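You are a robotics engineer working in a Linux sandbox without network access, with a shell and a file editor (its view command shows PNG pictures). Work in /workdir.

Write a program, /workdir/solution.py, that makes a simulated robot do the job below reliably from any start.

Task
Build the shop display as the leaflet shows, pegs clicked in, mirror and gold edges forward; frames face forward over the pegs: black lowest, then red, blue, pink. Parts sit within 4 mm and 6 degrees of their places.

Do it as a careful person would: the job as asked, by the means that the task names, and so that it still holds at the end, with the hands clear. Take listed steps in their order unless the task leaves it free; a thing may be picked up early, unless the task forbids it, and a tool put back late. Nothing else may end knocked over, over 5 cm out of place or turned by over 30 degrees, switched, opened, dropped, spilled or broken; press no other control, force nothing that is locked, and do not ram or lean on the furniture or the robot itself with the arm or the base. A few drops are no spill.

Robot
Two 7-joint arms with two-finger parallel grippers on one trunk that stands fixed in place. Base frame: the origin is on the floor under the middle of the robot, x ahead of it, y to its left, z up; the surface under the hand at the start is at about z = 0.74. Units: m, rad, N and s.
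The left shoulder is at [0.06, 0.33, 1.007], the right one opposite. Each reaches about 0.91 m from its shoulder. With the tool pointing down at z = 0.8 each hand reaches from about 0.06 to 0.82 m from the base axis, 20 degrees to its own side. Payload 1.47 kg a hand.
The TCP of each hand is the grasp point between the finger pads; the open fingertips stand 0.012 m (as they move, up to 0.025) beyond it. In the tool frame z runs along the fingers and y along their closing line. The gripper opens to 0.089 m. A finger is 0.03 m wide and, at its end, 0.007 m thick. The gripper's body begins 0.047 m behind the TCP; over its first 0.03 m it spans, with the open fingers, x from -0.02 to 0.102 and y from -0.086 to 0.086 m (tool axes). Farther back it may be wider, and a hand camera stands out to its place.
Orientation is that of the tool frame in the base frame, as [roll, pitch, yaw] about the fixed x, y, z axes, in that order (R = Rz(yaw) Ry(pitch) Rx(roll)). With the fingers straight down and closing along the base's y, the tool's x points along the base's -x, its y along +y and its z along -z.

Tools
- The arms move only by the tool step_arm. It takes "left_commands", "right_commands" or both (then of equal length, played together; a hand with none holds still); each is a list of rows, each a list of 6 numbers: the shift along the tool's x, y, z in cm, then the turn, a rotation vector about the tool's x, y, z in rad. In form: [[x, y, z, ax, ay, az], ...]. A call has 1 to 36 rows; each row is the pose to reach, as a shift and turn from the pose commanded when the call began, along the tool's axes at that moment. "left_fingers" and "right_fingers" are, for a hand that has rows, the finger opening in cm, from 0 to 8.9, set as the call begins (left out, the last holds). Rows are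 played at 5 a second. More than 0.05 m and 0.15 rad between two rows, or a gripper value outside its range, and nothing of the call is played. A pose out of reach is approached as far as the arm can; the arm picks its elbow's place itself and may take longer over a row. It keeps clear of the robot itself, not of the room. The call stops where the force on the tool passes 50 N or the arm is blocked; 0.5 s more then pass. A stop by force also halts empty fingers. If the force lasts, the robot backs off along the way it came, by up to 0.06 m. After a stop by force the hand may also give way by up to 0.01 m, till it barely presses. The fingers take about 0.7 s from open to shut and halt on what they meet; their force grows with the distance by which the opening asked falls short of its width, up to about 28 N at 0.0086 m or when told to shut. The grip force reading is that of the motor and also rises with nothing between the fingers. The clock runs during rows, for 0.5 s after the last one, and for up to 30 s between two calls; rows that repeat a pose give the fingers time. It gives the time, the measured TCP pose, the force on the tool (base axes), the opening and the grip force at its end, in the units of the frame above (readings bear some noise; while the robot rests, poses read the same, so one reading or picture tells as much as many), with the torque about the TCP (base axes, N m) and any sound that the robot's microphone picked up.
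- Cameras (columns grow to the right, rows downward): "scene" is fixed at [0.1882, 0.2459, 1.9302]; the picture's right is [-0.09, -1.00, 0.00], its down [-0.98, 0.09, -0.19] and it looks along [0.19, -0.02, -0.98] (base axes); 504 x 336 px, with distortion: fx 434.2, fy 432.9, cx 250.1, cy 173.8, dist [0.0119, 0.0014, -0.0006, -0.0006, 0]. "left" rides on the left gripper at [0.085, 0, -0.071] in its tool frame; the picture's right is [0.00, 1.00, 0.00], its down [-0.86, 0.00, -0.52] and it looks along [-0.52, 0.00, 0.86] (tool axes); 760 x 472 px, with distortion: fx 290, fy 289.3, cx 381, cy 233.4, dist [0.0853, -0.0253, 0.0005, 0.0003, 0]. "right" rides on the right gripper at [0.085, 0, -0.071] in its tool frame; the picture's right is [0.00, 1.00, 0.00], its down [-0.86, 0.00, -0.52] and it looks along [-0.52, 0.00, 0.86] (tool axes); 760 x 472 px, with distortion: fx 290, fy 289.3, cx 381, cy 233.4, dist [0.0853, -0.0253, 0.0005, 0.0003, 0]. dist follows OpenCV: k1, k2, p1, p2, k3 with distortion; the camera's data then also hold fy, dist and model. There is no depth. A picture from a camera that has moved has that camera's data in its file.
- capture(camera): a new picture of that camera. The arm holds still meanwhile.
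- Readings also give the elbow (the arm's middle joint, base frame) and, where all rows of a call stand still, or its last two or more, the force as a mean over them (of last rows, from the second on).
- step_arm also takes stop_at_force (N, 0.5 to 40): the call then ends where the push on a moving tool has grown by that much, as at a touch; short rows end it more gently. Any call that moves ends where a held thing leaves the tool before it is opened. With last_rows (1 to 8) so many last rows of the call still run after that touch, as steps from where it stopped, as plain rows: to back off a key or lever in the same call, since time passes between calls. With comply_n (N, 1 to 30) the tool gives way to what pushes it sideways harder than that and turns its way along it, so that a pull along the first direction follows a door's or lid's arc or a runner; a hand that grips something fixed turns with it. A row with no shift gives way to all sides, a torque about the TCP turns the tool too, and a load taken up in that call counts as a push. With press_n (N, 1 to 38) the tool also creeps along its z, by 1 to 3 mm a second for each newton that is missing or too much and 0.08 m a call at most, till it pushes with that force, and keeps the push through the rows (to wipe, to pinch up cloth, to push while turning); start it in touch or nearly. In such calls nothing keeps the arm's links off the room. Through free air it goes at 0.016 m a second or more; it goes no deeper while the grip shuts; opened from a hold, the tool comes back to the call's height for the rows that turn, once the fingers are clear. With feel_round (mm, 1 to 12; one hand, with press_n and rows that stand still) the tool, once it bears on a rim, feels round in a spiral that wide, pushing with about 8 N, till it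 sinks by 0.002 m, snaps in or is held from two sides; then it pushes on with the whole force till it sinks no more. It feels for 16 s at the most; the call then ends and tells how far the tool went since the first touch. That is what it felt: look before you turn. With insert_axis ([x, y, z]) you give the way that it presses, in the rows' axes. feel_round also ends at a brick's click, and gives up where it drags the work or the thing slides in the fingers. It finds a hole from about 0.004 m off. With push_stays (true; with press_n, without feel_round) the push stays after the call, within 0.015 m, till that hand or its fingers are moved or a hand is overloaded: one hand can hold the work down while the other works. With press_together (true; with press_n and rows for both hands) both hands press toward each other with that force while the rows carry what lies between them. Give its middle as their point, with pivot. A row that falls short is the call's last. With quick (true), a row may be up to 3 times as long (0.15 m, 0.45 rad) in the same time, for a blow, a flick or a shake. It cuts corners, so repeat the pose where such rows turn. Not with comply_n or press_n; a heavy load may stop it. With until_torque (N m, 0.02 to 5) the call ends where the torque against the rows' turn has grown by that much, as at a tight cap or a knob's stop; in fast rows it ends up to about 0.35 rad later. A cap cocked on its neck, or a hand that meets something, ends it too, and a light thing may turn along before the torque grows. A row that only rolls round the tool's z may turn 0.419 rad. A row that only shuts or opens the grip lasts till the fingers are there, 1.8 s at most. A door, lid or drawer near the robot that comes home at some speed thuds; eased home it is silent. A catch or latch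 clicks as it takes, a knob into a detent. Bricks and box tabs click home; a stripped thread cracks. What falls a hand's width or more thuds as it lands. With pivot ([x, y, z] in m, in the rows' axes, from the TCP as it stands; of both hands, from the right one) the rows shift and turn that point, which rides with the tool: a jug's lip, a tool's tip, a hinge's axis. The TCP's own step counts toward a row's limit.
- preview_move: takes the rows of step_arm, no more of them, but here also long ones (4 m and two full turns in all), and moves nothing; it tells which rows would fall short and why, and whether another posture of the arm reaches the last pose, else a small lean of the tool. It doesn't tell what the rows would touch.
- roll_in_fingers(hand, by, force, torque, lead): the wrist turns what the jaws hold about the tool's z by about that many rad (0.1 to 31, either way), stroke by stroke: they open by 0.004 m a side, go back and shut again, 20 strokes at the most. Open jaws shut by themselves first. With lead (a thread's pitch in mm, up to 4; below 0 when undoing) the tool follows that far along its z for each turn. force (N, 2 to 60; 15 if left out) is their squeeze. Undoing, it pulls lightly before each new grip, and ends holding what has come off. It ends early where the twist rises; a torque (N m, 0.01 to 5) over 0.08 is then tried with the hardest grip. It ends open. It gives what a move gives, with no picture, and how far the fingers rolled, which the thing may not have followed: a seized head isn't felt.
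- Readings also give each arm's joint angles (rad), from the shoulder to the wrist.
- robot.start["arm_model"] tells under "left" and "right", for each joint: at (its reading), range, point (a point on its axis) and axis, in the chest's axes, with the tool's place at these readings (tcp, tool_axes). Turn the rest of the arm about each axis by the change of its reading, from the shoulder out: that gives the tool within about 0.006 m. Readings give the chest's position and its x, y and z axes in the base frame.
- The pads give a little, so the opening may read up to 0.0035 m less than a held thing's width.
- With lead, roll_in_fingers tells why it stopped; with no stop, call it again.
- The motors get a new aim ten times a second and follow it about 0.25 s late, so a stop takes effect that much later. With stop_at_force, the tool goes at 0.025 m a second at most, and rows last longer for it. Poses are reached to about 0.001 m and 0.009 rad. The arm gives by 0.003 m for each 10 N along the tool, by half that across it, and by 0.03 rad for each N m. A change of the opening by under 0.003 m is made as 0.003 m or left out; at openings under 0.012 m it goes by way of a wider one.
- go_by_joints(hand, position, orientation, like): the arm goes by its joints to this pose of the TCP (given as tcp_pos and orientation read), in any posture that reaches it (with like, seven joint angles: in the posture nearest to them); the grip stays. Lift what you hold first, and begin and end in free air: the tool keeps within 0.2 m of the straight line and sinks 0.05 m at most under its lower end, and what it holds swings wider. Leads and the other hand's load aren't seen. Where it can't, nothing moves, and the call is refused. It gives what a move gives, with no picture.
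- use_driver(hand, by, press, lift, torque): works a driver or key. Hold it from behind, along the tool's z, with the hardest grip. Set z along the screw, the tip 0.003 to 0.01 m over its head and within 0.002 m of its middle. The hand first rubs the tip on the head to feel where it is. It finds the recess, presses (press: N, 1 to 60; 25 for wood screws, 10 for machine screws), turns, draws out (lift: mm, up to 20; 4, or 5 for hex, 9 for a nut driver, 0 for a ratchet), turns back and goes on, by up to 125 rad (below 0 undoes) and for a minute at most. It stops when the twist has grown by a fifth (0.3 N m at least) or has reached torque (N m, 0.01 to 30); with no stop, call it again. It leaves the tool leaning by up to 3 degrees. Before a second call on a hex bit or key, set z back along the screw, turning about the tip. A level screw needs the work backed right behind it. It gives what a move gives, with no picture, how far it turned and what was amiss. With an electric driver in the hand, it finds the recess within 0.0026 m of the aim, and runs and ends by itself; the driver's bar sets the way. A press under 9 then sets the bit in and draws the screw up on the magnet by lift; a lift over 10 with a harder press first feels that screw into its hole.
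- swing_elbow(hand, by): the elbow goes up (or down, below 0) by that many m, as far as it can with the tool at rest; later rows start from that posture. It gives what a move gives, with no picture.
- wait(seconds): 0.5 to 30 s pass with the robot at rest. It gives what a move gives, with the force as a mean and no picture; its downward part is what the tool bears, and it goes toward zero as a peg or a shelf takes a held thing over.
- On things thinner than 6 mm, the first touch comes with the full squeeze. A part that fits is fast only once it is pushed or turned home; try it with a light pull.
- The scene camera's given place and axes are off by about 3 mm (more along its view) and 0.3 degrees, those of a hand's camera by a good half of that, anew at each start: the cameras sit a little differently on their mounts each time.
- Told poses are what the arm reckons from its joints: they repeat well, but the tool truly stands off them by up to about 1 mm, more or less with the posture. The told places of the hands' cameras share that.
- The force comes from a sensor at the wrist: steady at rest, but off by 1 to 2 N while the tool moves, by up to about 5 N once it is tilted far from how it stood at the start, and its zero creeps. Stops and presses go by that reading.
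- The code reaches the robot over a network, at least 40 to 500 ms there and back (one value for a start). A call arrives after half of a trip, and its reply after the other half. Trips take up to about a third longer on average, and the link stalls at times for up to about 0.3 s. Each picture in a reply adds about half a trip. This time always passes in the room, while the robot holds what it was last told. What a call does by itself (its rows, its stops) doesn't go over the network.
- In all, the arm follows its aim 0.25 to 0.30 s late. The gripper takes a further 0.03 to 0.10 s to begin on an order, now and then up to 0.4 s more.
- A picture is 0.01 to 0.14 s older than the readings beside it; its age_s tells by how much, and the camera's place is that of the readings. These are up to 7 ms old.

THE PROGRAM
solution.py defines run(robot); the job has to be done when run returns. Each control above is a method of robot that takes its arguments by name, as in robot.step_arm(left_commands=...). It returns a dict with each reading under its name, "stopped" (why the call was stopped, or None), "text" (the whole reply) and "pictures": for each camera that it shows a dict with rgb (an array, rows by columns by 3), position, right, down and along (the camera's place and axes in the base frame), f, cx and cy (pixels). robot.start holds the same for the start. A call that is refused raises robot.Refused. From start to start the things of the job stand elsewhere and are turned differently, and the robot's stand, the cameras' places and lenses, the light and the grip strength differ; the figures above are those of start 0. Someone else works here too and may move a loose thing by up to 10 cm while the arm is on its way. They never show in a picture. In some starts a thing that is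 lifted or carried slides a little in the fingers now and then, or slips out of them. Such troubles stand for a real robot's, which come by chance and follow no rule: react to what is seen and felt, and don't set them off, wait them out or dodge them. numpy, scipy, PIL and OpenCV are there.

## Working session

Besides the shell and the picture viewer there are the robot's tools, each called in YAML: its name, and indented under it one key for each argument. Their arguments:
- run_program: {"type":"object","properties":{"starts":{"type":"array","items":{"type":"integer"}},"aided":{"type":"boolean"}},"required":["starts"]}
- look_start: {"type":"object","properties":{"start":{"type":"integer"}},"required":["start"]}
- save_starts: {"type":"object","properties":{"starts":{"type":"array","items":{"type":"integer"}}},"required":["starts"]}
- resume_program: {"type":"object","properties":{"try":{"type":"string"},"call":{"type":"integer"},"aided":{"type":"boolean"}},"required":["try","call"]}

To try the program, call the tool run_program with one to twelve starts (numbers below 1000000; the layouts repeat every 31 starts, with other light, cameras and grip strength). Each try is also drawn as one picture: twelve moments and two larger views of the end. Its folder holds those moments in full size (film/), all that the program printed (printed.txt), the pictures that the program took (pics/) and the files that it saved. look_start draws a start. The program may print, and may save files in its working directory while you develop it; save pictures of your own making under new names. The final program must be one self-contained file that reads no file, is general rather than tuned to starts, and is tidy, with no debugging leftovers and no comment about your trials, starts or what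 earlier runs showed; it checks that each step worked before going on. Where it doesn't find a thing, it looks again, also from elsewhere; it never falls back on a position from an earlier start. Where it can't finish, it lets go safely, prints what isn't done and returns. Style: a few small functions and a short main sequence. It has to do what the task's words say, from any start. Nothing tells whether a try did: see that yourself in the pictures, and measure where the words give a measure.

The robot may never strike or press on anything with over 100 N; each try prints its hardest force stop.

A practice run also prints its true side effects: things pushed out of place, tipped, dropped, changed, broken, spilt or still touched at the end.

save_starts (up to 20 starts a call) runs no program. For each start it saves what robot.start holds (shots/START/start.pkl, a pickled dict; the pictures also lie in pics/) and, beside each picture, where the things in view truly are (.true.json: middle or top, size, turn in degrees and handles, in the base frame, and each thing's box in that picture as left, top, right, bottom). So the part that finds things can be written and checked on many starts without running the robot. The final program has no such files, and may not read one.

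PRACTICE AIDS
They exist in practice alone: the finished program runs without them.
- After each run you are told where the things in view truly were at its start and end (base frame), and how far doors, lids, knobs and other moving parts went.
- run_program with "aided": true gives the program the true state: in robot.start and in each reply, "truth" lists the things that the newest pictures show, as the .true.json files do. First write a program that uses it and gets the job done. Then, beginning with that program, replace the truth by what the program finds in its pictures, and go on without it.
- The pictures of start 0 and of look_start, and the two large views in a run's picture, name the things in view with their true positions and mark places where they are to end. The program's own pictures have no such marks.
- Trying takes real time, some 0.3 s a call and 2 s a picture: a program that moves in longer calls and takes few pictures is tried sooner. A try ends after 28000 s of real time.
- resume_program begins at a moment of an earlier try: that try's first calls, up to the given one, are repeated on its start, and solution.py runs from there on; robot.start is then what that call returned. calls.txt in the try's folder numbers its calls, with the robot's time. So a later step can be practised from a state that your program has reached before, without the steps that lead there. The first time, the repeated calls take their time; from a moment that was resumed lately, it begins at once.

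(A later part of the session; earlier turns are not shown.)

```bash
cd /workdir && cat src/d_parts.py src/e_bench.py
```

```text
# ---------------------------------------------------------------- how each part is held and where it goes

GRASP = np.dtype([('tool', float, (4, 4)), ('entry', float, (4, 4)), ('at', float, 3), ('width', float), ('opening', float),
                  ('cost', float), ('taking', BOX, 15), ('leaving', BOX, 15)])
RELEASE = 7 * MM


def swept_hand(width, opening):
    """The room that the gripper needs to go from one opening to the other."""
    hand = joined([gripper(opening), gripper(width)[:2]])
    hand['half'][6:-2] += 2 * MM
    return hand


def pinches(at, across, down, width, depth, cost=0, tilts=(0, 22, -22, 45, -45, 62, -62), lean=(0, 0, 0), spare=12):
    """Grasps about a point of a part (mm, degrees): the pads close across it and reach so deep beyond it.

    Each tilt turns the tool about its closing line. With a lean, the fingers come round the part askew, and
    the part turns to them as they close.
    """
    at, width, depth, opening = np.multiply(at, MM), width * MM, depth * MM, min(width + spare, 88) * MM
    grasps = []
    for tilt, side in itertools.product(np.radians(tilts), (1, -1)):
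        sin, cos, back = abs(math.sin(tilt)) + 1e-9, math.cos(tilt), np.cross(across, down) * (1 if tilt >= 0 else -1)
        along, edge = cos * down - sin * back, cos * back + sin * down
        corner = at + depth * down + back * (min(depth * cos / sin, 0.03 * cos) - min(depth * sin / cos, 0.03 * sin)) / 2
        tool = pose_of(np.cross(side * across, along), side * across, along, corner - 0.015 * edge - tip_of(width) * along)
        entry = turn_about(at, np.radians(lean)) @ tool
        grasps.append((tool, entry, at, width, opening, cost + tilt ** 2 + length(np.radians(lean)) * 5,
                       moved(swept_hand(width, opening), entry), moved(swept_hand(width, width + RELEASE), tool)))
    return np.array(grasps, GRASP)


def panel_grasps():
    faces = [pinches(at, X, -Z, 5, depth, cost) for at, depth, cost in (
        ((0, 20, 78), 22, 0), ((0, 20, 80), 12, 0.5), ((0, 64, 100), 20, 1), ((0, -30, 48), 14, 1.5), ((0, 100, 126), 14, 2.5))]
    edges = [pinches(at, across, way * X, width, 1.3, cost, (0, 25, -25, 45, -45)) for way in (1, -1)
             for at, across, width, cost in (((0, -36, 33.5), Z, 67, 1), ((0, 100, 140), Y, 22, 4), ((0, -86, 19.5), Z, 39, 5))]
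    return faces + edges


def shelf_grasps():
    deep = [pinches((x, 0, 2.5), Y, way * Z, 48, 9, abs(x) / 50, spare=14) for way in (1, -1) for x in (0, 28, -28, 68, -68)]
    flat = [pinches((x, 0, 2.5), Y, way * Z, 48, 1.3, 2 + abs(x) / 50, (0, 25, -25, 45, -45)) for way in (1, -1) for x in (0, 45, -45)]
    leaning = [pinches((0, 0, 2.5), Y, way * Z, 48, 6, 0.5, (0, 22, -22), (lean, 0, 0), 16) for way in (1, -1) for lean in (10, -10)]
    faces = [pinches((x, -14 * way, 2.5), Z, way * Y, 5, 10, 3, (0, 45, -45)) for way in (1, -1) for x in (0, 55, -55)]
    return deep + flat + leaning + faces


def peg_grasps():
    upright = [pinches((0, 0, 15), across, -Z, 13, depth, cost, (0,)) for across in (X, Y) for depth, cost in ((7.5, 0), (3, 1))]
    by_stem = [pinches((0, 0, -5), X, -Y, 13, 5.2, 0, (0,))]
    lying = [pinches((0, 0, 11), across, -Y, width, 5.2, cost, (0, 25, -25, 45, -45, 60, -60), (0, lean, 0), 16)
             for across, width, cost in ((X, 13, 0), (Z, 21, 1)) for lean in (0, 22, -22)]
    return upright + by_stem + lying


def mirror_grasps():
    faces = [pinches((x, 0, 88), Y, -Z, 4, 14, abs(x) / 60) for x in (0, 40, -40)]
    ends = [pinches((72 * way, 0, 70), Y, -way * X, 4, 12, 2, (0, 22, -22, 40, -40)) for way in (1, -1)]
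    return faces + ends + [pinches((0, 0, 116.5), X, way * Y, 60, 0.8, 2, (0,)) for way in (1, -1)]


def sign_grasps(long, thick, high):
    faces = [pinches((x * long, 0, high - below), Y, -Z, thick, depth, abs(x) + cost)
             for x in (0, 0.3, -0.3) for below, depth, cost in ((10, high - 24, 0), (4, 3, 1.5))]
    leaning = [pinches((x * long, 0, high - 12), Y, -Z, thick, 8, abs(x), (0, 30, -30), (lean, 0, 0), 14 + 0.35 * abs(lean))
               for x in (0, 0.3, -0.3) for lean in (25, -25, 45, -45) if thick > 10]
    edges = [pinches((x * long, 0, high / 2), Z, way * Y, high, thick / 2 - 1.2, 1 + abs(x), (0, 25, -25, 45, -45))
             for x in (0, 0.3, -0.3) for way in (1, -1)]
    return faces + leaning + edges + [pinches((0.3 * way * long, 0, 8), Y, Z, thick, 6, 2, (0, 45, -45)) for way in (1, -1)]


def frame_grasps():
    top = [pinches((x, y, 30), Y, -Z, width, depth, cost, spare=10)
           for x, y, width, depth, cost in ((32, 5.5, 19, 16, 0.3), (0, 7, 24, 8, 1), (-36, 9.5, 28, 14, 1))]
    end = [pinches((x, 4, 24), Y, -Z, width, 10, cost, tilts, spare=11)
           for x, width, cost, tilts in ((54, 15.5, -1, (-35, -50, -65)), (64, 13.5, -0.5, (-62, -68, -75)))]
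    leaning = [pinches((x, y, 28), Y, -Z, width, 8, 1, (0, 30, -30), (lean, 0, 0), 12 + 0.35 * abs(lean))
               for x, y, width in ((36, 5, 18), (-36, 9.5, 28)) for lean in (25, -25, 45, -45)]
    fallen = [pinches((x, y, 23.3), Z, way * Y, 45.7, depth, 2, (0, 25, -25))
              for x in (34.4, -34.4) for way, y, depth in ((-1, -3, 0.6), (1, -2.5, 5))]
    return top + end + leaning + fallen


@dataclass(eq=False)
class Kind:
    """A sort of thing: its shape, how it can lie, how it is held, and how it goes into its seat."""
    name: str
    shape: Shape
    lies: tuple = ((0, 0, 0),)  # The turns (degrees) in which it rests on the bench; it is put aside in the first.
    twins: tuple = ((0, 0, 0),)  # The turns that leave it as it is.
    grasps: list = ()
    depth: float = 0  # How far it sinks into or over what takes it (mm).
    sidestep: float = 0  # How far in front of its seat it comes down (mm).
    push: float = 12  # The force to feel it home with; none for what is only set down.
    wobble: float = 0.008  # How much it may stand askew between the pads.

    def __post_init__(self):
        turns = pose(turn=np.radians(self.lies))
        self.resting = pose(np.outer(TABLE - place(turns, self.shape.corners)[..., 2].min(1), Z)) @ turns
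        self.twins = np.array([turn_about(self.shape.centre, turn) for turn in np.radians(self.twins)])
        self.hull = box('grey', *np.c_[self.shape.corners.min(0), self.shape.corners.max(0)] / MM)
        grasps = np.concatenate([np.zeros(0, GRASP), *self.grasps])
        self.grasps = grasps[clearance(grasps['taking'][:, :-2], self.shape.boxes) > 2 * MM] if len(grasps) else grasps


FLAT, TWO_SIDED = ((90, 0, 0), (-90, 0, 0)), ((0, 0, 0), (0, 0, 180))
KINDS = {kind.name: kind for kind in (
    Kind('plinth', PLINTH),
    Kind('side panel', PANEL, ((0, 90, 0), (0, -90, 0)), grasps=panel_grasps(), depth=12),
    Kind('shelf', SHELF, grasps=shelf_grasps(), depth=5, sidestep=4),
    Kind('peg', PEG, FLAT[:1], [(0, 0, turn) for turn in range(0, 360, 30)], peg_grasps(), depth=5),
    Kind('mirror', MIRROR, FLAT, grasps=mirror_grasps(), depth=24),
    Kind('header', HEADER, ((0, 0, 0), *FLAT), TWO_SIDED, sign_grasps(150, 12, 40), depth=12),
    Kind('name plate', PLATE, FLAT, TWO_SIDED, sign_grasps(100, 4, 34), depth=10),
    *(Kind(f'{paint} frame', shape, ((0, 0, 0), (90, 0, 0), (-75, 0, 0)), grasps=frame_grasps(), depth=16, push=0, wobble=0.08)
      for paint, shape in FRAMES.items()))}


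@dataclass(eq=False)
class Thing:
    kind: Kind
    pose: np.ndarray
    lost: bool = False
    fallen: bool = False
    sought: bool = False

    def __post_init__(self):
        self.origin, self.shunned = self.pose, np.zeros((2, len(self.kind.grasps)))

    def boxes(self):
        return moved(self.kind.shape.boxes, self.pose)

    def centre(self):
        return place(self.pose, self.kind.shape.centre)


@dataclass(eq=False)
class Seat:
    """A place in the display, in the plinth's frame, with the seats that bear it and the thing that is in it."""
    kind: Kind
    at: np.ndarray
    on: list
    thing: Thing = None
    clicked: bool = True

    def __post_init__(self):
        self.shunned = np.zeros((2, len(self.kind.grasps)))


def leaflet_seats():
    """The plinth's seat and then all others in the order of the leaflet."""
    def seat(name, at, *on):
        return Seat(KINDS[name], pose(np.multiply(at, MM)), list(on))

    plinth = seat('plinth', (0, 0, 0))
    panels = [seat('side panel', (x, 9, 8), plinth) for x in (78, -78)]
    shelves = [seat('shelf', (0, 50 * k - 77, 42 + 28 * k), *panels) for k in range(4)]
    pegs = [seat('peg', (0, 50 * k - 88, 42 + 28 * k), shelves[k]) for k in range(4)]
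    mirror = seat('mirror', (0, 109, 134), *panels)
    signs = [seat('header', (0, 109, 234), mirror), seat('name plate', (0, -116, 10), plinth)]
    frames = [seat(f'{paint} frame', (0, 50 * k - 86.3, 47 + 28 * k), shelves[k], pegs[k]) for k, paint in enumerate(FRAMES)]
    return [plinth, *panels, *shelves, *pegs, mirror, *signs, *frames]


# ---------------------------------------------------------------- keeping track of the bench

TOP = box('table', (-300, 1500), 1500, (0, TABLE / MM))
SEEN = 0.3  # The share of its edges from which a thing counts as seen.
STOCK = (  # Things that are looked for together, each with its place in the group (mm).
    [(KINDS['plinth'], (0, 0, 0))],
    [(Kind('mirror rack', MIRROR_RACK), (0, 0, 0)), (KINDS['mirror'], (0, 0, 4)), (KINDS['name plate'], (0, -72, 6))],
    [(Kind('panel rack', PANEL_RACK), (0, 0, 0)), *((KINDS['side panel'], (x, 0, 4)) for x in (-24, 24))],
    [(Kind('leaflet', LEAFLET), (0, 0, 0))],
    [(Kind('rails', RAILS), (0, 0, 0)), *((KINDS['shelf'], (0, 78 * k - 117, 12)) for k in range(4))],
    [(Kind('carton', CARTON), (0, 0, 0))],
    [(Kind('dish', DISH), (0, 0, 0))])
SINGLES = ['header', *(f'{paint} frame' for paint in FRAMES), *['peg'] * 4]
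IN_RACK = {'header': pose((0, 0, TABLE + 6 * MM)), 'peg': pose((0, 0, TABLE + 12 * MM))}


@functools.cache
def shape_of(*seats):
    return Shape(*(moved(seat.kind.shape.boxes, seat.at) for seat in seats))


class Bench:
    """The arms, the things as they were last seen, and the seats of the display."""

    def __init__(self, robot):
        self.arms = [Arm(robot, side) for side in ('left', 'right')]
        self.seats, self.things, self.outline, self.site = leaflet_seats(), [], None, None

    @property
    def plinth(self):
        return self.seats[0].thing

    def other(self, arm):
        return self.arms[arm is self.arms[0]]

    def built(self):
        return [seat for seat in self.seats if seat.thing]

    def parts(self):
        return [thing for thing in self.things if len(thing.kind.grasps)]

    def loose(self, kind=None):
        """The parts that are not in the display yet, of one kind or of all; those in sight and near come first."""
        seated = [seat.thing for seat in self.seats]
        things = [thing for thing in self.parts() if thing not in seated and kind in (None, thing.kind)]
        return sorted(things, key=lambda thing: (thing.lost, thing.pose[0, 3]))

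    def boxes(self, *without):
        return joined(thing.boxes() for thing in self.things if thing not in without and not thing.lost)

    def obstacles(self, arm):
        return joined([TOP, self.boxes(*(each.held for each in self.arms)), self.other(arm).boxes()])

    def sighted(self, thing):
        """The shape by which a thing is seen, and the boxes of all else. The plinth is seen with what is built on it."""
        if thing is not self.plinth:
            return thing.kind.shape, self.boxes(thing)
        firm = [seat for seat in self.built() if seat.kind.push]
        return shape_of(*firm), self.boxes(*(seat.thing for seat in firm))

    def note(self, thing, where):
        thing.pose, thing.lost, thing.sought = where, False, False
        if thing is self.plinth:
            for seat in self.built():
                seat.thing.pose = where @ seat.at

    def look(self, arm):
        other = self.other(arm)
        return arm.view(arm.picture(), arm.pose, [moved(gripper(other.width), other.pose)])

    def travel(self, arm, goal, opening=None):
        """Takes a hand to a pose in free air, with the other arm out of the way unless it holds something."""
        other = self.other(arm)
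        if not other.held and goal is not arm.home and offset(other.aim, other.home)[0] > 0.01:
            self.travel(other, other.home)
        narrower = opening if opening is not None and opening < arm.width else None
        for _ in range(4):
            poses = arm.route(goal, self.obstacles(arm))
            if poses is None:
                break
            arm.play(poses, narrower)
            if np.less(offset(arm.pose, goal), (2.5 * MM, 0.02)).all():
                return opening is not None and narrower is None and arm.set_fingers(opening)
            arm.aim = arm.pose
        raise NoWay(f'the {arm.side} hand found no way')


def overview(bench):
    """Views of the whole bench from high above it, by each empty hand; later ones are taken from other places."""
    views, first = [], bench.outline is None
    for arm, outer, inner in zip(bench.arms, (0.55, -0.33), (0.22, -0.03)):
        shots = []
        for x, y, pitch in () if arm.held else ((0.38, inner, 0.35), (0.56, inner, 0), (0.56, outer, 0), (0.38, outer, 0.35)):
            aside = 0 if first else RANDOM.uniform(-0.12, 0.12)
            with contextlib.suppress(NoWay):
                bench.travel(arm, pointing_down(x, y + aside, 1.11, pitch), 0.089)
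                shots.append((arm.picture(), arm.pose))
        if first:
            arm.calibrate([picture for picture, _ in shots])
        views += [arm.view(*shot) for shot in shots]
    return views


def levelled(shape, where, rest, level=TABLE):
    """The pose nearest to this one in which a shape rests in this way on a top at this height."""
    up, drop = where[:3, :3] @ rest[2, :3], level - TABLE + (place(rest, shape.centre) - place(where, shape.centre))[2]
    return nudged(where, shape.centre, np.r_[drop * Z, unit(np.cross(up, Z)) * math.acos(min(1, up[2]))])


def settled(bench, thing, where):
    """The pose in which a thing lies exactly on the top below it, if it nearly does."""
    shape, rests, slack = thing.kind.shape, thing.kind.resting, 1 if thing.fallen else 3
    if shape is PEG and abs(where[2, 2]) < 0.9:
        where = where @ pose(turn=math.atan2(where[2, 0], where[2, 1]) * -Z)
    centre = place(where, shape.centre)
    level = centre[2] - cast(centre, -Z[None], joined([TOP, bench.boxes(thing, *bench.parts())]))[0][0]
    flat = levelled(shape, where, rests[np.argmax(rests[:, 2, :3] @ where[2, :3])], max(level, TABLE))
    drop = (place(flat, shape.centre) - centre)[2]
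    return flat if offset(flat, where)[1] < slack * (0.05 + 1.5 * MM / shape.size) and -3.3 * MM < drop / slack < 1.7 * MM else where


def survey(bench, views):
    """Finds all things; those that don't show are marked as lost, to be looked for again."""
    bench.outline = bench_outline(views)

    def search(shape, resting, area):
        play = Play(shape.size / 20, 0.2, MM, 0.004)
        found = find(shape, views, bench.boxes(), resting[None], play, lambda points: within(area, points) > -0.01)
        return replace(found, pose=levelled(shape, found.pose, resting))

    for group in STOCK:
        places = [pose(np.multiply(at, MM)) for _, at in group]
        shape = Shape(*(moved(kind.shape.boxes, at) for (kind, _), at in zip(group, places)))
        found = search(shape, pose(TABLE * Z), bench.outline)
        bench.things += [Thing(kind, found.pose @ at, found.share < SEEN / 2) for (kind, _), at in zip(group, places)]
    bench.seats[0].thing, rack = bench.things[:2]
    for name in SINGLES:
        thing, area = Thing(KINDS[name], None), cv2.convexHull(corners(rack.boxes())[0, :, :2].astype('f4'))[:, 0]
        found = search(thing.kind.shape, thing.kind.resting[0], bench.outline)
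        if name in IN_RACK and (found.share < SEEN or within(area, found.pose[:3, 3]) > 0):
            racked = search(thing.kind.shape, IN_RACK[name], area)
            found = racked if racked.share > 0.7 * found.share else found
        thing.pose, thing.lost = settled(bench, thing, found.pose), found.share < SEEN
        bench.things.append(thing)


def track(bench, thing, views, far=0.006):
    """Measures a thing again near its last place, and tells whether it is there."""
    shape, others = bench.sighted(thing)
    starts = [settled(bench, thing, thing.pose)] if thing is bench.plinth else [thing.pose, turned_round(shape, thing.pose)]
    loose = 8 if thing.fallen else 1
    play = Play(3 * MM, 6 * MM / shape.size, loose * MM, loose * 0.4 * MM / shape.size)
    roam = Play(far, 4 * MM / shape.size + far, *((3 * MM, 0.1) if thing.fallen else (0, 0)))
    found = refit(shape, views, others, starts, play, roam)
    if found.share > SEEN:
        bench.note(thing, found.pose if thing is bench.plinth else settled(bench, thing, found.pose))
    return found.share > SEEN


def track_held(bench, arm, view):
    """Measures how the held thing sits between the pads, where it may have slid."""
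    thing, across = arm.held, arm.pose[:3, 1]
    shape, wobble = thing.kind.shape, thing.kind.wobble
    play, roam = Play(2 * MM, 2.5 * MM / shape.size, wobble * 0.04, wobble, across), Play(5 * MM, 0.1, 0, wobble, across)
    found = refit(shape, [view], bench.boxes(thing), [arm.pose @ arm.grip], play, roam)
    if found.share > SEEN:
        thing.pose, arm.grip = found.pose, inverse(arm.pose) @ found.pose
    return found.share > SEEN


def look_at(bench, points, distance, earlier):
    """A view of these points from a side that shows them and that the earlier views were not taken from."""
    centre, count, choices = points.mean(0), 150, []
    leans = RANDOM.normal(size=(count, 3)) * (0.4, 0.4, 0)
    turns = pose(turn=leans) @ pose(turn=np.outer(RANDOM.uniform(0, 2 * math.pi, count), Z)) @ pointing_down(0, 0, 0)
    for arm in (arm for arm in bench.arms if not arm.held):
        tools = pose(centre - place(turns @ arm.mount, distance * unit(Z - 0.15 * Y))) @ turns
        (joints, reached), eyes = arm.chain.solve(tools), place(tools, arm.mount[:3, 3])
        obstacles = joined([TOP, bench.boxes()])
        reached &= clearance(np.hstack([moved(arm.hand(), tools), arm.chain.links(joints)]), obstacles) > 0.025
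        for tool, angles, eye in zip(tools[reached], joints[reached], eyes[reached]):
            hidden = np.mean(cast(eye, points - eye, obstacles)[0] < 1 - 0.025 / distance)
            alike = sum(max(0, 0.9 - length(unit(eye - centre) - unit(view.camera[:3, 3] - centre))) for view in earlier)
            effort = np.abs(angles - arm.joints).max() + 3 * (offset(arm.aim, arm.home)[0] < 0.01)
            choices.append((6 * hidden + 5 * alike + 2 * abs(unit(eye - centre)[2] - 0.8) + 0.4 * effort, arm, tool))
    for _, arm, tool in sorted(choices, key=lambda choice: choice[0])[:4]:
        with contextlib.suppress(NoWay):
            bench.travel(arm, tool)
            return bench.look(arm)
    raise Trouble('no place to look from')


def look_round(bench, points, distance, count=2):
    views = []
    for _ in range(count):
        views.append(look_at(bench, points, distance, views))
    return views


def tumbled(kind, highest):
    """Ways in which a dropped thing may lie: flat on the bench or a rack, or askew on other things."""
    count = 600
    askew = RANDOM.random((count, 1)) < 0.5
    poses = pose(turn=RANDOM.normal(size=(count, 3)) * 0.5 * askew) @ RANDOM.choice(np.r_[kind.resting, [np.eye(4)]], count)
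    levels = np.where(RANDOM.random(count) < 0.7, TABLE + RANDOM.choice((0, 0, 0.018), count), RANDOM.uniform(TABLE, highest, count))
    return pose(np.outer(levels - place(poses, kind.shape.corners)[..., 2].min(1), Z)) @ poses


def seek(bench, thing):
    """Looks for a lost thing round its last place, then all over the bench, and makes sure of it from nearby."""
    shape, others = bench.sighted(thing)
    last, before, thing.sought = np.r_[thing.centre()[:2], TABLE + 0.02], thing.pose, True
    for radius, fallen in ((0.16, thing.fallen), (2, thing.fallen), (0.3, True), (2, True)):
        thing.fallen = fallen and thing is not bench.plinth
        views = overview(bench) if radius > 1 else look_round(bench, last + SIGNS * (0.05, 0.05, 0), 0.2 + radius * 0.7)
        near = others[length(others['pose'][:, :2, 3] - last[:2]) < radius]
        resting = tumbled(thing.kind, corners(near)[..., 2].max(initial=TABLE)) if thing.fallen else np.array([before])
        play = Play(shape.size / 20, 0.2, *((0.01, 0.3) if thing.fallen else (MM, 0.004)))
        found = find(shape, views, others, resting, play,
                     lambda points: (length(points[:, :2] - last[:2]) < radius) & (within(bench.outline, points) > -0.02))
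        if found.share > 0.6 * SEEN:
            thing.pose = found.pose
            if track(bench, thing, look_round(bench, place(found.pose, shape.corners[::5]), 0.15 + shape.size / 2)):
                return
    thing.pose = before
    raise Trouble(f'the {thing.kind.name} is nowhere to be seen')
```

```bash
cd /workdir && cat src/f_plans.py
```

```text
# ---------------------------------------------------------------- choosing hands and grasps

HOVER = 0.05
HANDOVER_COST, ASIDE_COST = 7, 5


@dataclass
class Hold:
    arm: Arm
    grasp: np.void


@dataclass
class Plan:
    """How a thing is picked, and either where it is put aside or how it gets to its seat."""
    cost: float = math.inf
    first: Hold = None
    spot: np.ndarray = None
    twin: np.ndarray = None
    second: Hold = None
    meeting: np.ndarray = None


def way_out(tools):
    """The steepest way up along the pads."""
    return unit(Z - tools[..., 2:3, 1] * tools[..., :3, 1] - 0.02 * tools[..., :3, 2])


def strain(joints):
    """A cost for a nearly stretched arm and for a wrist near the end of its turn."""
    return 4 * np.maximum(0, 1 - joints[:, 3]) + 3 * np.maximum(0, np.abs(joints[:, 6]) - 2.6)


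def hold_costs(arms, places, grasps, taking, obstacles):
    """By arm, place and grasp: the cost of taking or leaving a part there; infinite where the hand can't."""
    tools = (places[:, None] @ grasps['entry' if taking else 'tool']).reshape(-1, 4, 4)
    hands = moved(grasps['taking' if taking else 'leaving'], places[:, None]).reshape(len(tools), -1)
    lowest = hands['pose'][..., 2, 3] - (np.abs(hands['pose'][..., 2, :3]) * hands['half']).sum(-1)
    live, gaps, ways = np.flatnonzero(lowest.min(1) > TABLE + 0.5 * MM), np.full(len(tools), 6 * MM), way_out(tools)
    for rise in (0, 0.008, 0.018, 0.032, HOVER):
        if len(live):
            gaps[live] = np.minimum(gaps[live], clearance(moved(hands[live], pose(rise * ways[live])), obstacles, 6 * MM))
            live = live[gaps[live] > 0.5 * MM]
    costs = np.full((len(arms), len(tools)), math.inf)
    for row, arm in zip(costs, arms if len(live) else ()):
        joints, reached = arm.chain.solve(tools[live])
        above, reached_above = arm.chain.solve(pose(HOVER * ways[live]) @ tools[live], joints)
        reached &= reached_above & (clearance(arm.chain.links(joints), joined([TOP, obstacles]), MM) > 0)
        row[live[reached]] = (np.maximum(strain(joints), strain(above)) + 3 * (1 - gaps[live] / (6 * MM)) ** 2)[reached]
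    return costs.reshape(len(arms), len(places), -1) + grasps['cost']


def cheapest(costs, count):
    """The indices of the lowest finite costs."""
    order = np.argsort(costs, axis=None)[:count]
    return list(zip(*np.unravel_index(order[np.isfinite(costs.ravel()[order])], costs.shape)))


class Seating:
    """For each arm and grasp: what it costs to get the held part into its seat, if need be by the other hand."""

    def __init__(self, bench, seat, site, obstacles):
        self.grasps, twins = seat.kind.grasps, seat.kind.twins
        costs = hold_costs(bench.arms, site @ seat.at @ twins, self.grasps, False, obstacles) + seat.shunned[:, None]
        self.twins, self.direct = twins[costs.argmin(1)], costs.min(1)
        self.costs, self.takers = self.direct.copy(), np.full(self.direct.shape, -1)
        square = np.abs(self.grasps['entry'] - self.grasps['tool']).max((1, 2)) < 1e-6
        for hand, taker in cheapest(np.where(square, self.direct, math.inf), 24):
            gaps = clearance(self.grasps['leaving'], self.grasps['taking'][taker], 6 * MM)
            apart = self.grasps['tool'][:, :3, 2] @ self.grasps['tool'][taker, :3, 2] < 0.4
            costs = HANDOVER_COST + self.direct[hand, taker] + self.grasps['cost'] + 3 * (1 - gaps / (6 * MM)) ** 2
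            better = apart & (gaps > 1.5 * MM) & (costs < self.costs[1 - hand])
            self.costs[1 - hand, better], self.takers[1 - hand, better] = costs[better], taker


def meeting_place(bench, thing, first, second):
    """A low pose of the part, over a clear piece of the bench, in which both hands can hold it; or None."""
    count, holds = 400, (first, second)
    backs = [-hold.grasp['tool'][:3, 2] for hold in holds]
    across = unit(backs[0] - backs[1]) * first.arm.sign
    up = unit(np.cross(np.cross(across, backs[0] + backs[1] + 0.01 * first.grasp['tool'][:3, 0]), across))
    upright = inverse(pose_of(np.cross(across, up), across, up, thing.kind.shape.centre))
    places = pose(RANDOM.uniform((0.33, -0.25, 0.79), (0.62, 0.25, 1.08), (count, 3)), RANDOM.normal(size=(count, 3)) * 0.35) @ upright
    obstacles, centres = joined([TOP, bench.boxes(thing)]), place(places, thing.kind.shape.centre)
    below = moved(box('grey', 50, 50, (0, 100)), pose(centres * (1, 1, 0) + TABLE * Z))
    costs = 12 * centres[:, 2] - 30 * clearance(below, obstacles[1:], 0.06) + 30 * np.maximum(0, 0.15 - within(bench.outline, centres))
    costs[clearance(moved(thing.kind.shape.boxes, places), obstacles) < 0.025] = math.inf
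    links = []
    for hold in holds:
        tools = places @ hold.grasp['tool']
        for back in (HOVER, 0):
            joints, reached = hold.arm.chain.solve(tools @ pose(-back * Z))
            bodies = np.hstack([moved(hold.grasp['taking'], pose(-back * tools[:, :3, 2]) @ places), hold.arm.chain.links(joints)])
            costs += np.where(reached & (clearance(bodies, obstacles) > 0.025), strain(joints) / 2, math.inf)
        links.append(bodies[:, -9:])
    return next((places[k] for k, in cheapest(costs, 30) if clearance(links[0][[k]], links[1][k])[0] > 0.02), None)


def plan_seating(bench, thing, picks, seating):
    for hand, grasp in cheapest(picks + seating.costs, 4):
        first, taker = Hold(bench.arms[hand], seating.grasps[grasp]), seating.takers[hand, grasp]
        plan = Plan((picks + seating.costs)[hand, grasp], first, twin=seating.twins[hand, grasp])
        if taker >= 0:
            plan.second, plan.twin = Hold(bench.arms[1 - hand], seating.grasps[taker]), seating.twins[1 - hand, taker]
            plan.meeting = meeting_place(bench, thing, first, plan.second)
        if taker < 0 or plan.meeting is not None:
            return plan
    return Plan()


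def free_spots(bench, thing, resting, obstacles, count):
    """Poses like the resting one on clear pieces of the bench, away from its edge."""
    hull, tries = thing.kind.hull, 25 * count
    at = RANDOM.uniform(np.r_[bench.outline.min(0), 0], (0.78, bench.outline[:, 1].max(), 0), (tries, 3))
    spots = pose(at, np.outer(RANDOM.uniform(0, 2 * math.pi, tries), Z)) @ pose(-resting[:3, 3] * (1, 1, 0)) @ resting
    spots = spots[within(bench.outline, place(spots, corners(hull)[0])).min(1) > 0.035]
    return spots[clearance(moved(hull, spots), obstacles) > 0.025][:count]


def plan_aside(bench, thing, picks, seating, later):
    """Puts a thing where it can be taken to its seat from, with the later obstacles round it."""
    now, grasps = bench.boxes(thing), thing.kind.grasps
    firsts = np.unique([grasp for row in picks for grasp, in cheapest(row, 8)])
    spots = free_spots(bench, thing, thing.kind.resting[0], joined([now, later]), 160)
    if not len(firsts) or not len(spots):
        return Plan()
    puts = hold_costs(bench.arms, spots, grasps[firsts], False, now) + picks[:, None, firsts]
    keep = [k for k, in cheapest(puts.min((0, 2)) + 3 * RANDOM.random(len(spots)), 70)]
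    from_above = grasps['entry'][:, :3, 2] @ spots[0, 2, :3] < -0.2
    seconds = np.unique([grasp for row in seating.costs for grasp, in cheapest(np.where(from_above, row, math.inf), 14)])
    if not keep or not len(seconds):
        return Plan()
    onward = (hold_costs(bench.arms, spots[keep], grasps[seconds], True, later) + seating.costs[:, None, seconds]).min((0, 2))
    edge = 20 * np.maximum(0, 0.12 - within(bench.outline, spots[keep, :3, 3]))
    costs = ASIDE_COST + puts[:, keep] + (onward + edge + length((spots[keep] - thing.pose)[:, :2, 3]))[:, None]
    for hand, spot, grasp in cheapest(costs, 1):
        return Plan(costs[hand, spot, grasp], Hold(bench.arms[hand], grasps[firsts[grasp]]), spots[keep[spot]])
    return Plan()


def pick_costs(bench, thing, obstacles):
    return hold_costs(bench.arms, thing.pose[None], thing.kind.grasps, True, obstacles)[:, 0] + thing.shunned


def best_plan(bench, thing, seating):
    obstacles = bench.boxes(thing)
    picks = pick_costs(bench, thing, obstacles)
    plan = plan_seating(bench, thing, picks, seating)
    if plan.cost > picks.min() + ASIDE_COST + seating.costs.min() + 2:
        plan = min(plan, plan_aside(bench, thing, picks, seating, obstacles), key=lambda each: each.cost)
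    return plan


def display_before(bench, seat, site):
    """The boxes of all that will stand in the display when this seat's turn comes."""
    return joined(moved(each.kind.shape.boxes, site @ each.at) for each in bench.seats[:bench.seats.index(seat)])


def reach_costs(bench, sites):
    """For each pose of the plinth: how much harder than need be the seats above the side panels are to reach."""
    costs, fixtures = np.zeros(len(sites)), bench.boxes(bench.plinth, *bench.parts())
    for seat in bench.seats[:2:-1]:
        grasps, live = seat.kind.grasps, np.isfinite(costs)
        grasps = grasps[clearance(moved(grasps['leaving'], seat.at), display_before(bench, seat, np.eye(4)), MM) > 0.5 * MM]
        grasps = grasps[np.argsort(grasps['cost'])[:60]]
        if live.any():
            costs[live] += hold_costs(bench.arms, sites[live] @ seat.at, grasps, False, fixtures).min((0, 2)) - grasps['cost'][0]
    return costs


def swept_plinth(bench, site):
    """The room that the plinth needs on its way to a site."""
    return moved(bench.plinth.kind.hull, straight(bench.plinth.pose, site, 0.025)).ravel()


def choose_site(bench):
    """Where to build: None for where the plinth stands, or a nearer place if some seats are hard to reach from there."""
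    here, count = settled(bench, bench.plinth, bench.plinth.pose), 2000
    stay = reach_costs(bench, here[None])[0]
    if stay < 5:
        return None
    steps = RANDOM.uniform((-0.22, -0.08, 0, 0, 0, -0.35), (0, 0.08, 0, 0, 0, 0.35), (count, 6)) * RANDOM.random((count, 1)) ** 0.5
    if bench.site is not None:
        steps[0] = np.r_[(bench.site - here)[:3, 3], turn_of(bench.site @ inverse(here))]
    ways = nudged(here, np.zeros(3), steps[:, None] * np.linspace(0.2, 1, 5)[:, None])
    sweeps, hull = moved(bench.plinth.kind.hull, ways)[..., 0], corners(bench.plinth.kind.hull)[0]
    free = clearance(sweeps, bench.boxes(bench.plinth, *bench.parts())) > 6 * MM
    free &= within(bench.outline, place(ways[:, -1], hull)).min(1) > 0.02
    order = np.argsort((steps[:, 0] + 0.08 * RANDOM.random(count)) - (np.arange(count) == 0))
    picked = order[free[order]][:400:5]
    if not len(picked):
        return None
    crowd = sum(clearance(sweeps[picked], thing.boxes()) < 0.012 for thing in bench.loose() if not thing.lost)
    costs = reach_costs(bench, ways[picked, -1]) + 20 * length(steps[picked, :3]) + 12 * np.abs(steps[picked, 5]) + 2 * crowd
    return ways[picked[costs.argmin()], -1] if costs.min() + 3 < stay else None
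```

```bash
cd /workdir && cat src/g_skills.py src/h_run.py
```

```text
# ---------------------------------------------------------------- picking, handing over and seating

def raised(where, height):
    return pose(height * Z) @ where


def close_on(arm, thing, grasp):
    """Shuts the fingers on a thing, which the pads draw to their middle."""
    arm.set_fingers(0)
    if abs(arm.width - grasp['width']) > 2.5 * MM + thing.kind.wobble * 0.08:
        raise Trouble(f'the fingers missed the {thing.kind.name}')
    meant = inverse(grasp['tool'])
    error = place(inverse(arm.pose) @ thing.pose, grasp['at']) - place(meant, grasp['at'])
    arm.held, arm.grip = thing, pose(error * (1, 0, 1)) @ meant


def let_go(arm, away=None):
    """Opens the fingers a little and draws the hand back."""
    arm.held = None
    arm.set_fingers(arm.width + RELEASE)
    arm.shift(HOVER * (way_out(arm.aim) if away is None else away), 0.012)


def take_hold(bench, thing, hold):
    """Brings the open fingers round a thing and shuts them, looking on the way whether it is still there."""
    arm, grasp = hold.arm, hold.grasp

    def goal(back=0):
        tool = thing.pose @ grasp['entry']
        return pose(back * way_out(tool)) @ tool

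    def look_again(tolerance):
        planned, view = goal(), bench.look(arm)
        thing.lost = not track(bench, thing, [view])
        if thing.lost or np.greater(offset(goal(), planned, 0.02 * Z), (tolerance, 25 * tolerance)).any():
            raise Trouble(f'the {thing.kind.name} is not where it was')
        return view

    bench.travel(arm, goal(HOVER), grasp['opening'])
    view = look_again(0.014)
    for other in bench.loose():
        if other is not thing and not other.lost and clearance(moved(grasp['taking'], thing.pose)[None], other.boxes())[0] < 0.015:
            track(bench, other, [view])
    if np.isinf(hold_costs([arm], thing.pose[None], grasp[None], True, bench.boxes(thing))):
        raise Trouble(f'there is no room round the {thing.kind.name}')
    try:
        arm.creep([goal(HOVER), goal()], 0.005, 6)
        look_again(0.006)
        if offset(arm.pose, goal())[0] > 1.5 * MM:
            arm.creep([goal()], 0.003, 6)
        if offset(arm.pose, goal())[0] > 3 * MM:
            raise Trouble(f'the fingers met something at the {thing.kind.name}')
        close_on(arm, thing, grasp)
    except Trouble:
        thing.lost = True
        shun(bench, thing, hold)
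        arm.set_fingers(grasp['opening'])
        arm.shift(HOVER * way_out(arm.aim))
        raise


def shun(bench, owner, hold):
    """Makes a hold that has failed at a thing or a seat, and those like it, dearer."""
    apart, angle = offset(owner.kind.grasps['entry'], hold.grasp['entry'])
    owner.shunned[bench.arms.index(hold.arm)] += 2.5 * np.exp(-apart / 0.02 - angle / 0.5)


def pick(bench, thing, hold):
    take_hold(bench, thing, hold)
    thing.fallen, thing.origin = False, thing.pose
    hold.arm.shift(0.04 * Z, 0.008)


def take_over(bench, giver, hold):
    """Brings the other hand round the held thing, going by its own camera, and shuts it."""
    thing, taker, grasp, play = giver.held, hold.arm, hold.grasp, Play(1.5 * MM, 0.02, 1.5 * MM, 0.02)
    track_held(bench, giver, bench.look(giver))
    bench.travel(taker, thing.pose @ grasp['tool'] @ pose(-0.035 * Z), grasp['opening'])
    giver.set_fingers(0)
    found = refit(thing.kind.shape, [bench.look(taker)], bench.boxes(thing), [thing.pose], play, replace(play, shift=4 * MM, lift=4 * MM))
    thing.pose = found.pose if found.share > SEEN else thing.pose
    goal = thing.pose @ grasp['tool']
    taker.creep([goal @ pose(-0.03 * Z), goal], 0.005, 5)
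    if offset(taker.pose, goal)[0] < 3 * MM:
        with contextlib.suppress(Trouble):
            close_on(taker, thing, grasp)
    if not taker.held:
        taker.set_fingers(grasp['opening'])
        taker.shift(-0.04 * taker.aim[:3, 2])
        giver.set_fingers(0)


def hand_over(bench, plan):
    giver, taker = plan.first.arm, plan.second.arm
    bench.travel(giver, plan.meeting @ inverse(giver.grip))
    for _ in range(3):
        take_over(bench, giver, plan.second)
        if taker.held:
            let_go(giver, -giver.aim[:3, 2])
            return taker.set_fingers(0)
    raise Trouble(f'the {giver.held.kind.name} could not be handed over')


def put_down(bench, arm, spot):
    thing = arm.held
    bench.travel(arm, raised(spot, 0.035) @ inverse(arm.grip))
    track_held(bench, arm, bench.look(arm))
    goal = spot @ inverse(arm.grip)
    arm.creep([raised(goal, 0.03), raised(goal, 0.008)], 0.005, 3)
    arm.creep([raised(goal, -0.5 * MM)], 0.002, 3)
    let_go(arm)
    thing.pose = settled(bench, thing, thing.pose)
    thing.lost = thing.fallen = not track(bench, thing, [bench.look(arm)])


def seat_pose(bench, seat, views):
    """Where a seat is, going by the whole display and then by the parts that bear it."""
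    bench.plinth.lost = not (track(bench, bench.plinth, views, 0.004) or track(bench, bench.plinth, views, 0.05))
    others, play = bench.boxes(*(each.thing for each in seat.on)), Play(MM, 0.004, 0.5 * MM, 0.006)
    found = fit(shape_of(*seat.on), views, others, bench.plinth.pose, play)
    return (found.pose if found.share > SEEN else bench.plinth.pose) @ seat.at


def misfit(thing, where):
    """How far a thing is from a pose, as a share of what is let pass."""
    apart, angles = offset(thing.pose, where @ thing.kind.twins, thing.kind.shape.centre)
    angles = math.acos(min(1, thing.pose[:3, 2] @ where[:3, 2])) / 3 if thing.kind.shape is PEG else angles
    return np.maximum(apart / (3.2 * MM), angles / 0.08).min()


def insert(bench, arm, seat, twin):
    """Brings the held part into its seat, looking again at each stage, and lets go once it is seen to be in."""
    thing, kind, where = arm.held, seat.kind, bench.plinth.pose @ seat.at

    def goal(above, ahead=kind.sidestep):
        return where @ pose(np.array([0, -ahead, above]) * MM) @ twin @ inverse(arm.grip)

    def look_again():
        nonlocal where
        view = bench.look(arm)
        track_held(bench, arm, view)
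        where = seat_pose(bench, seat, [view])

    def lower():
        if bench.plinth.lost or offset(arm.aim, goal(kind.depth + 26))[0] > 0.014:
            return False
        arm.creep([goal(kind.depth + 20), goal(kind.depth + 5)], 0.005, 5)
        look_again()
        if bench.plinth.lost or offset(arm.aim, goal(kind.depth + 5))[0] > 0.007:
            return False
        arm.creep([goal(kind.depth + 3, 0)] * 2 + [goal(-1, 0)], 0.002, 4)
        if kind.push and (arm.pose - goal(0))[2, 3] > 2.2 * MM:
            arm.feel_down(kind.push)
        look_again()
        return misfit(thing, where) < 1

    for _ in range(6):
        bench.travel(arm, goal(kind.depth + 26))
        start = arm.aim
        look_again()
        if lower():
            return let_go(arm)
        arm.shift((start - arm.aim)[2, 3] * Z, 0.006)
        if bench.plinth.lost:
            bench.travel(arm, arm.home)
            seek(bench, bench.plinth)
            where = bench.plinth.pose @ seat.at
    raise Trouble(f'the {kind.name} does not go into its place')


def click_in(bench, arm, seat, clicks):
    """Presses a peg with the shut fingertips, harder each time, unless or until it has clicked."""
    touch = pose(place(bench.plinth.pose @ seat.at, 21 * MM * Z) + tip_of(0) * Z - arm.aim[:3, 3]) @ arm.aim
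    if arm.clicks == clicks:
        arm.play(straight(arm.aim, raised(touch, 0.02), 0.015), 0)
        arm.set_fingers(0)
        for force in (18, 28, 40, 40):
            if arm.clicks == clicks:
                arm.creep([raised(touch, 0.004), raised(touch, -0.024)], 0.002, force)
        arm.shift(0.04 * Z)
        arm.set_fingers(0.03)
    return arm.clicks > clicks


def sits_right(bench, seat, thing, views):
    """Measures a part against its seat."""
    where, shape = seat_pose(bench, seat, views), thing.kind.shape
    play = Play(2.5 * MM, 5 * MM / shape.size, 2.5 * MM, 2.5 * MM / shape.size)
    found = refit(shape, views, bench.boxes(thing), [thing.pose], play, replace(play, shift=4 * MM, lift=4 * MM))
    if found.share > SEEN:
        thing.pose = found.pose
    return not bench.plinth.lost and found.share > SEEN and misfit(thing, where) < 1


def confirm(bench, seat, thing, views):
    """Enters a part in its seat if these views, or else two closer ones, show it there. If not, it counts as loose again."""
    seat.thing = None
    points, distance = place(bench.plinth.pose @ seat.at, thing.kind.shape.corners[::5]), 0.15 + thing.kind.shape.size / 2
    if sits_right(bench, seat, thing, views) or sits_right(bench, seat, thing, look_round(bench, points, distance)):
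        seat.thing = thing
        bench.note(bench.plinth, bench.plinth.pose)
    else:
        thing.lost = thing.fallen = True
        raise Trouble(f'the {thing.kind.name} does not sit right')


def draw_display(bench):
    """Takes hold of a seated side panel and draws the display to its site."""
    seats, grasps, around = bench.seats[1:3], KINDS['side panel'].grasps, bench.boxes(*(seat.thing for seat in bench.built()))
    costs = np.array([pick_costs(bench, seat.thing, bench.boxes(seat.thing)) for seat in seats])
    costs += hold_costs(bench.arms, np.array([bench.site @ seat.at for seat in seats]), grasps, False, around).swapaxes(0, 1)
    for seat, hand, grasp in cheapest(costs, 1):
        arm, motion = bench.arms[hand], bench.site @ inverse(settled(bench, bench.plinth, bench.plinth.pose))
        take_hold(bench, seats[seat].thing, Hold(arm, grasps[grasp]))
        start = arm.pose
        arm.creep([motion @ arm.aim], 0.004, 16)
        bench.note(bench.plinth, arm.pose @ inverse(start) @ bench.plinth.pose)
        let_go(arm)
        bench.plinth.lost = not track(bench, bench.plinth, [bench.look(arm)], 0.02)


# ---------------------------------------------------------------- the job

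def empty_hands(bench):
    """Puts down whatever a hand still holds: where it came from, on a clear spot, or else just as it is held."""
    for arm in (arm for arm in bench.arms if arm.held):
        thing, grasp, around = arm.held, np.zeros(1, GRASP), bench.boxes(arm.held)
        grasp['tool'], grasp['leaving'] = inverse(arm.grip), moved(swept_hand(arm.width, arm.width + RELEASE), inverse(arm.grip))
        as_held = raised(thing.pose, TABLE - corners(thing.boxes())[..., 2].min())
        for spots in (thing.origin[None], *(free_spots(bench, thing, rest, around, 200) for rest in (thing.kind.resting[0], as_held))):
            for _, spot, _ in cheapest(hold_costs([arm], spots, grasp, False, around), 3) if arm.held and len(spots) else ():
                with contextlib.suppress(Trouble):
                    if arm.held:
                        put_down(bench, arm, spots[spot])


def attempt(step, bench, *arguments):
    """Runs a step. If it goes wrong, tells so and frees the hands."""
    try:
        step(bench, *arguments)
    except Trouble as trouble:
        print(trouble)
        empty_hands(bench)


def find_lost(bench, kind=None):
    """Seeks the plinth and the parts that have gone out of sight; a second time only those of the kind that is needed."""
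    for thing in [bench.plinth, *bench.loose()]:
        if thing.lost and (thing is bench.plinth or not thing.sought or bench.loose(kind)[0] is thing):
            attempt(seek, bench, thing)


def outlook(bench, thing):
    """The seat that a part will go to, the site of the display by then, and what will stand round the part."""
    seat = next(seat for seat in bench.seats if seat.kind is thing.kind and not seat.thing)
    site = bench.plinth.pose if bench.site is None else bench.site
    used = {each.kind for each in bench.seats[:bench.seats.index(seat)]} - {seat.kind}
    gone = [each.thing for each in bench.built()] + [each for each in bench.loose() if each.kind in used]
    return seat, site, joined([bench.boxes(thing, *gone), display_before(bench, seat, site)])


def set_aside(bench, thing, keep_out):
    """Moves a part to a spot from where it can go to its seat later."""
    seat, site, later = outlook(bench, thing)
    plan = plan_aside(bench, thing, pick_costs(bench, thing, bench.boxes(thing)), Seating(bench, seat, site, later), joined([later, keep_out]))
    if not plan.first:
        raise Trouble(f'there is no way to put the {thing.kind.name} aside')
    pick(bench, thing, plan.first)
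    put_down(bench, plan.first.arm, plan.spot)


def unblock(bench, thing):
    """Puts aside a neighbour that keeps the hands from a part."""
    for other in sorted(bench.loose(), key=lambda other: length(other.centre() - thing.centre()))[1:5]:
        if np.isfinite(pick_costs(bench, thing, bench.boxes(thing, other))).any():
            return set_aside(bench, other, moved(box('grey', 70, 70, 70), pose(thing.centre())))
    raise Trouble(f'the hands can not get at the {thing.kind.name}')


def make_room(bench):
    """Puts aside the parts that the display would run into on the way to its site, or would shut in as it grows."""
    way = joined([] if bench.site is None else [swept_plinth(bench, bench.site)])
    for thing in bench.loose():
        if not thing.lost and thing.kind.shape not in (PANEL, MIRROR):
            later = pick_costs(bench, thing, outlook(bench, thing)[2]).min()
            now = pick_costs(bench, thing, bench.boxes(thing)).min() if later > 4 else later
            if math.isinf(now) and math.isinf(later):
                attempt(unblock, bench, thing)
            elif later > now + 4 or clearance(thing.boxes()[None], way)[0] < 0.012:
                attempt(set_aside, bench, thing, way)


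def prepare(bench):
    """Makes room for the display and, once its side panels stand, draws it nearer if it is too far away."""
    for _ in range(5):
        find_lost(bench)
        bench.site, before = choose_site(bench), [thing.pose for thing in bench.things]
        make_room(bench)
        if all(thing.pose is was and not (thing.lost and not thing.sought) for thing, was in zip(bench.things, before)):
            if bench.site is None or not bench.seats[2].thing:
                return
            attempt(draw_display, bench)
    bench.site = None


def bring(bench, seat):
    """Takes a part to its seat, or a step nearer to it."""
    things = [thing for thing in bench.loose(seat.kind) if not thing.lost]
    if not things:
        return
    seating = Seating(bench, seat, bench.plinth.pose, bench.boxes(*things))
    plans = ((thing, best_plan(bench, thing, seating)) for thing in sorted(things, key=lambda thing: not thing.fallen))
    thing, plan = next(((thing, plan) for thing, plan in plans if plan.first), (things[0], None))
    if plan is None:
        return unblock(bench, thing)
    pick(bench, thing, plan.first)
    if plan.spot is not None:
        return put_down(bench, plan.first.arm, plan.spot)
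    if plan.second:
        hand_over(bench, plan)
    hold = plan.second or plan.first
    clicks = hold.arm.clicks
    shun(bench, seat, hold)
    insert(bench, hold.arm, seat, plan.twin)
    seat.clicked = thing.kind.shape is not PEG or click_in(bench, hold.arm, seat, clicks)
    confirm(bench, seat, thing, [bench.look(hold.arm)])


def fill(bench, seat):
    """Gets a part of the right kind into a seat, in as many goes as that takes."""
    for _ in range(12):
        if not seat.thing and not any(arm.held for arm in bench.arms):
            find_lost(bench, seat.kind)
            attempt(bring, bench, seat)
    if not seat.thing:
        raise Trouble(f'no {seat.kind.name} could be put in its place')


def inspect(bench):
    """Looks the display over, and puts right those of its free parts that have been upset."""
    free = [seat for seat in bench.seats if not any(seat in other.on for other in bench.seats)]
    views = look_round(bench, place(bench.plinth.pose, np.array([seat.at[:3, 3] for seat in free])), 0.3, 3)
    for seat in free:
        attempt(confirm, bench, seat, seat.thing, views)
    for seat in free:
        fill(bench, seat)


def build(bench):
    survey(bench, overview(bench))
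    for seat in bench.seats[1:]:
        if seat in bench.seats[1:4:2]:
            prepare(bench)
        fill(bench, seat)
    inspect(bench)


def run(robot):
    cv2.setNumThreads(1)
    bench = Bench(robot)
    attempt(build, bench)
    for arm in bench.arms:
        attempt(Bench.travel, bench, arm, arm.home)
    missing = [seat.kind.name for seat in bench.seats if not (seat.thing and seat.clicked)]
    print('not done: ' + ', '.join(missing) if missing else 'the display is built')
```

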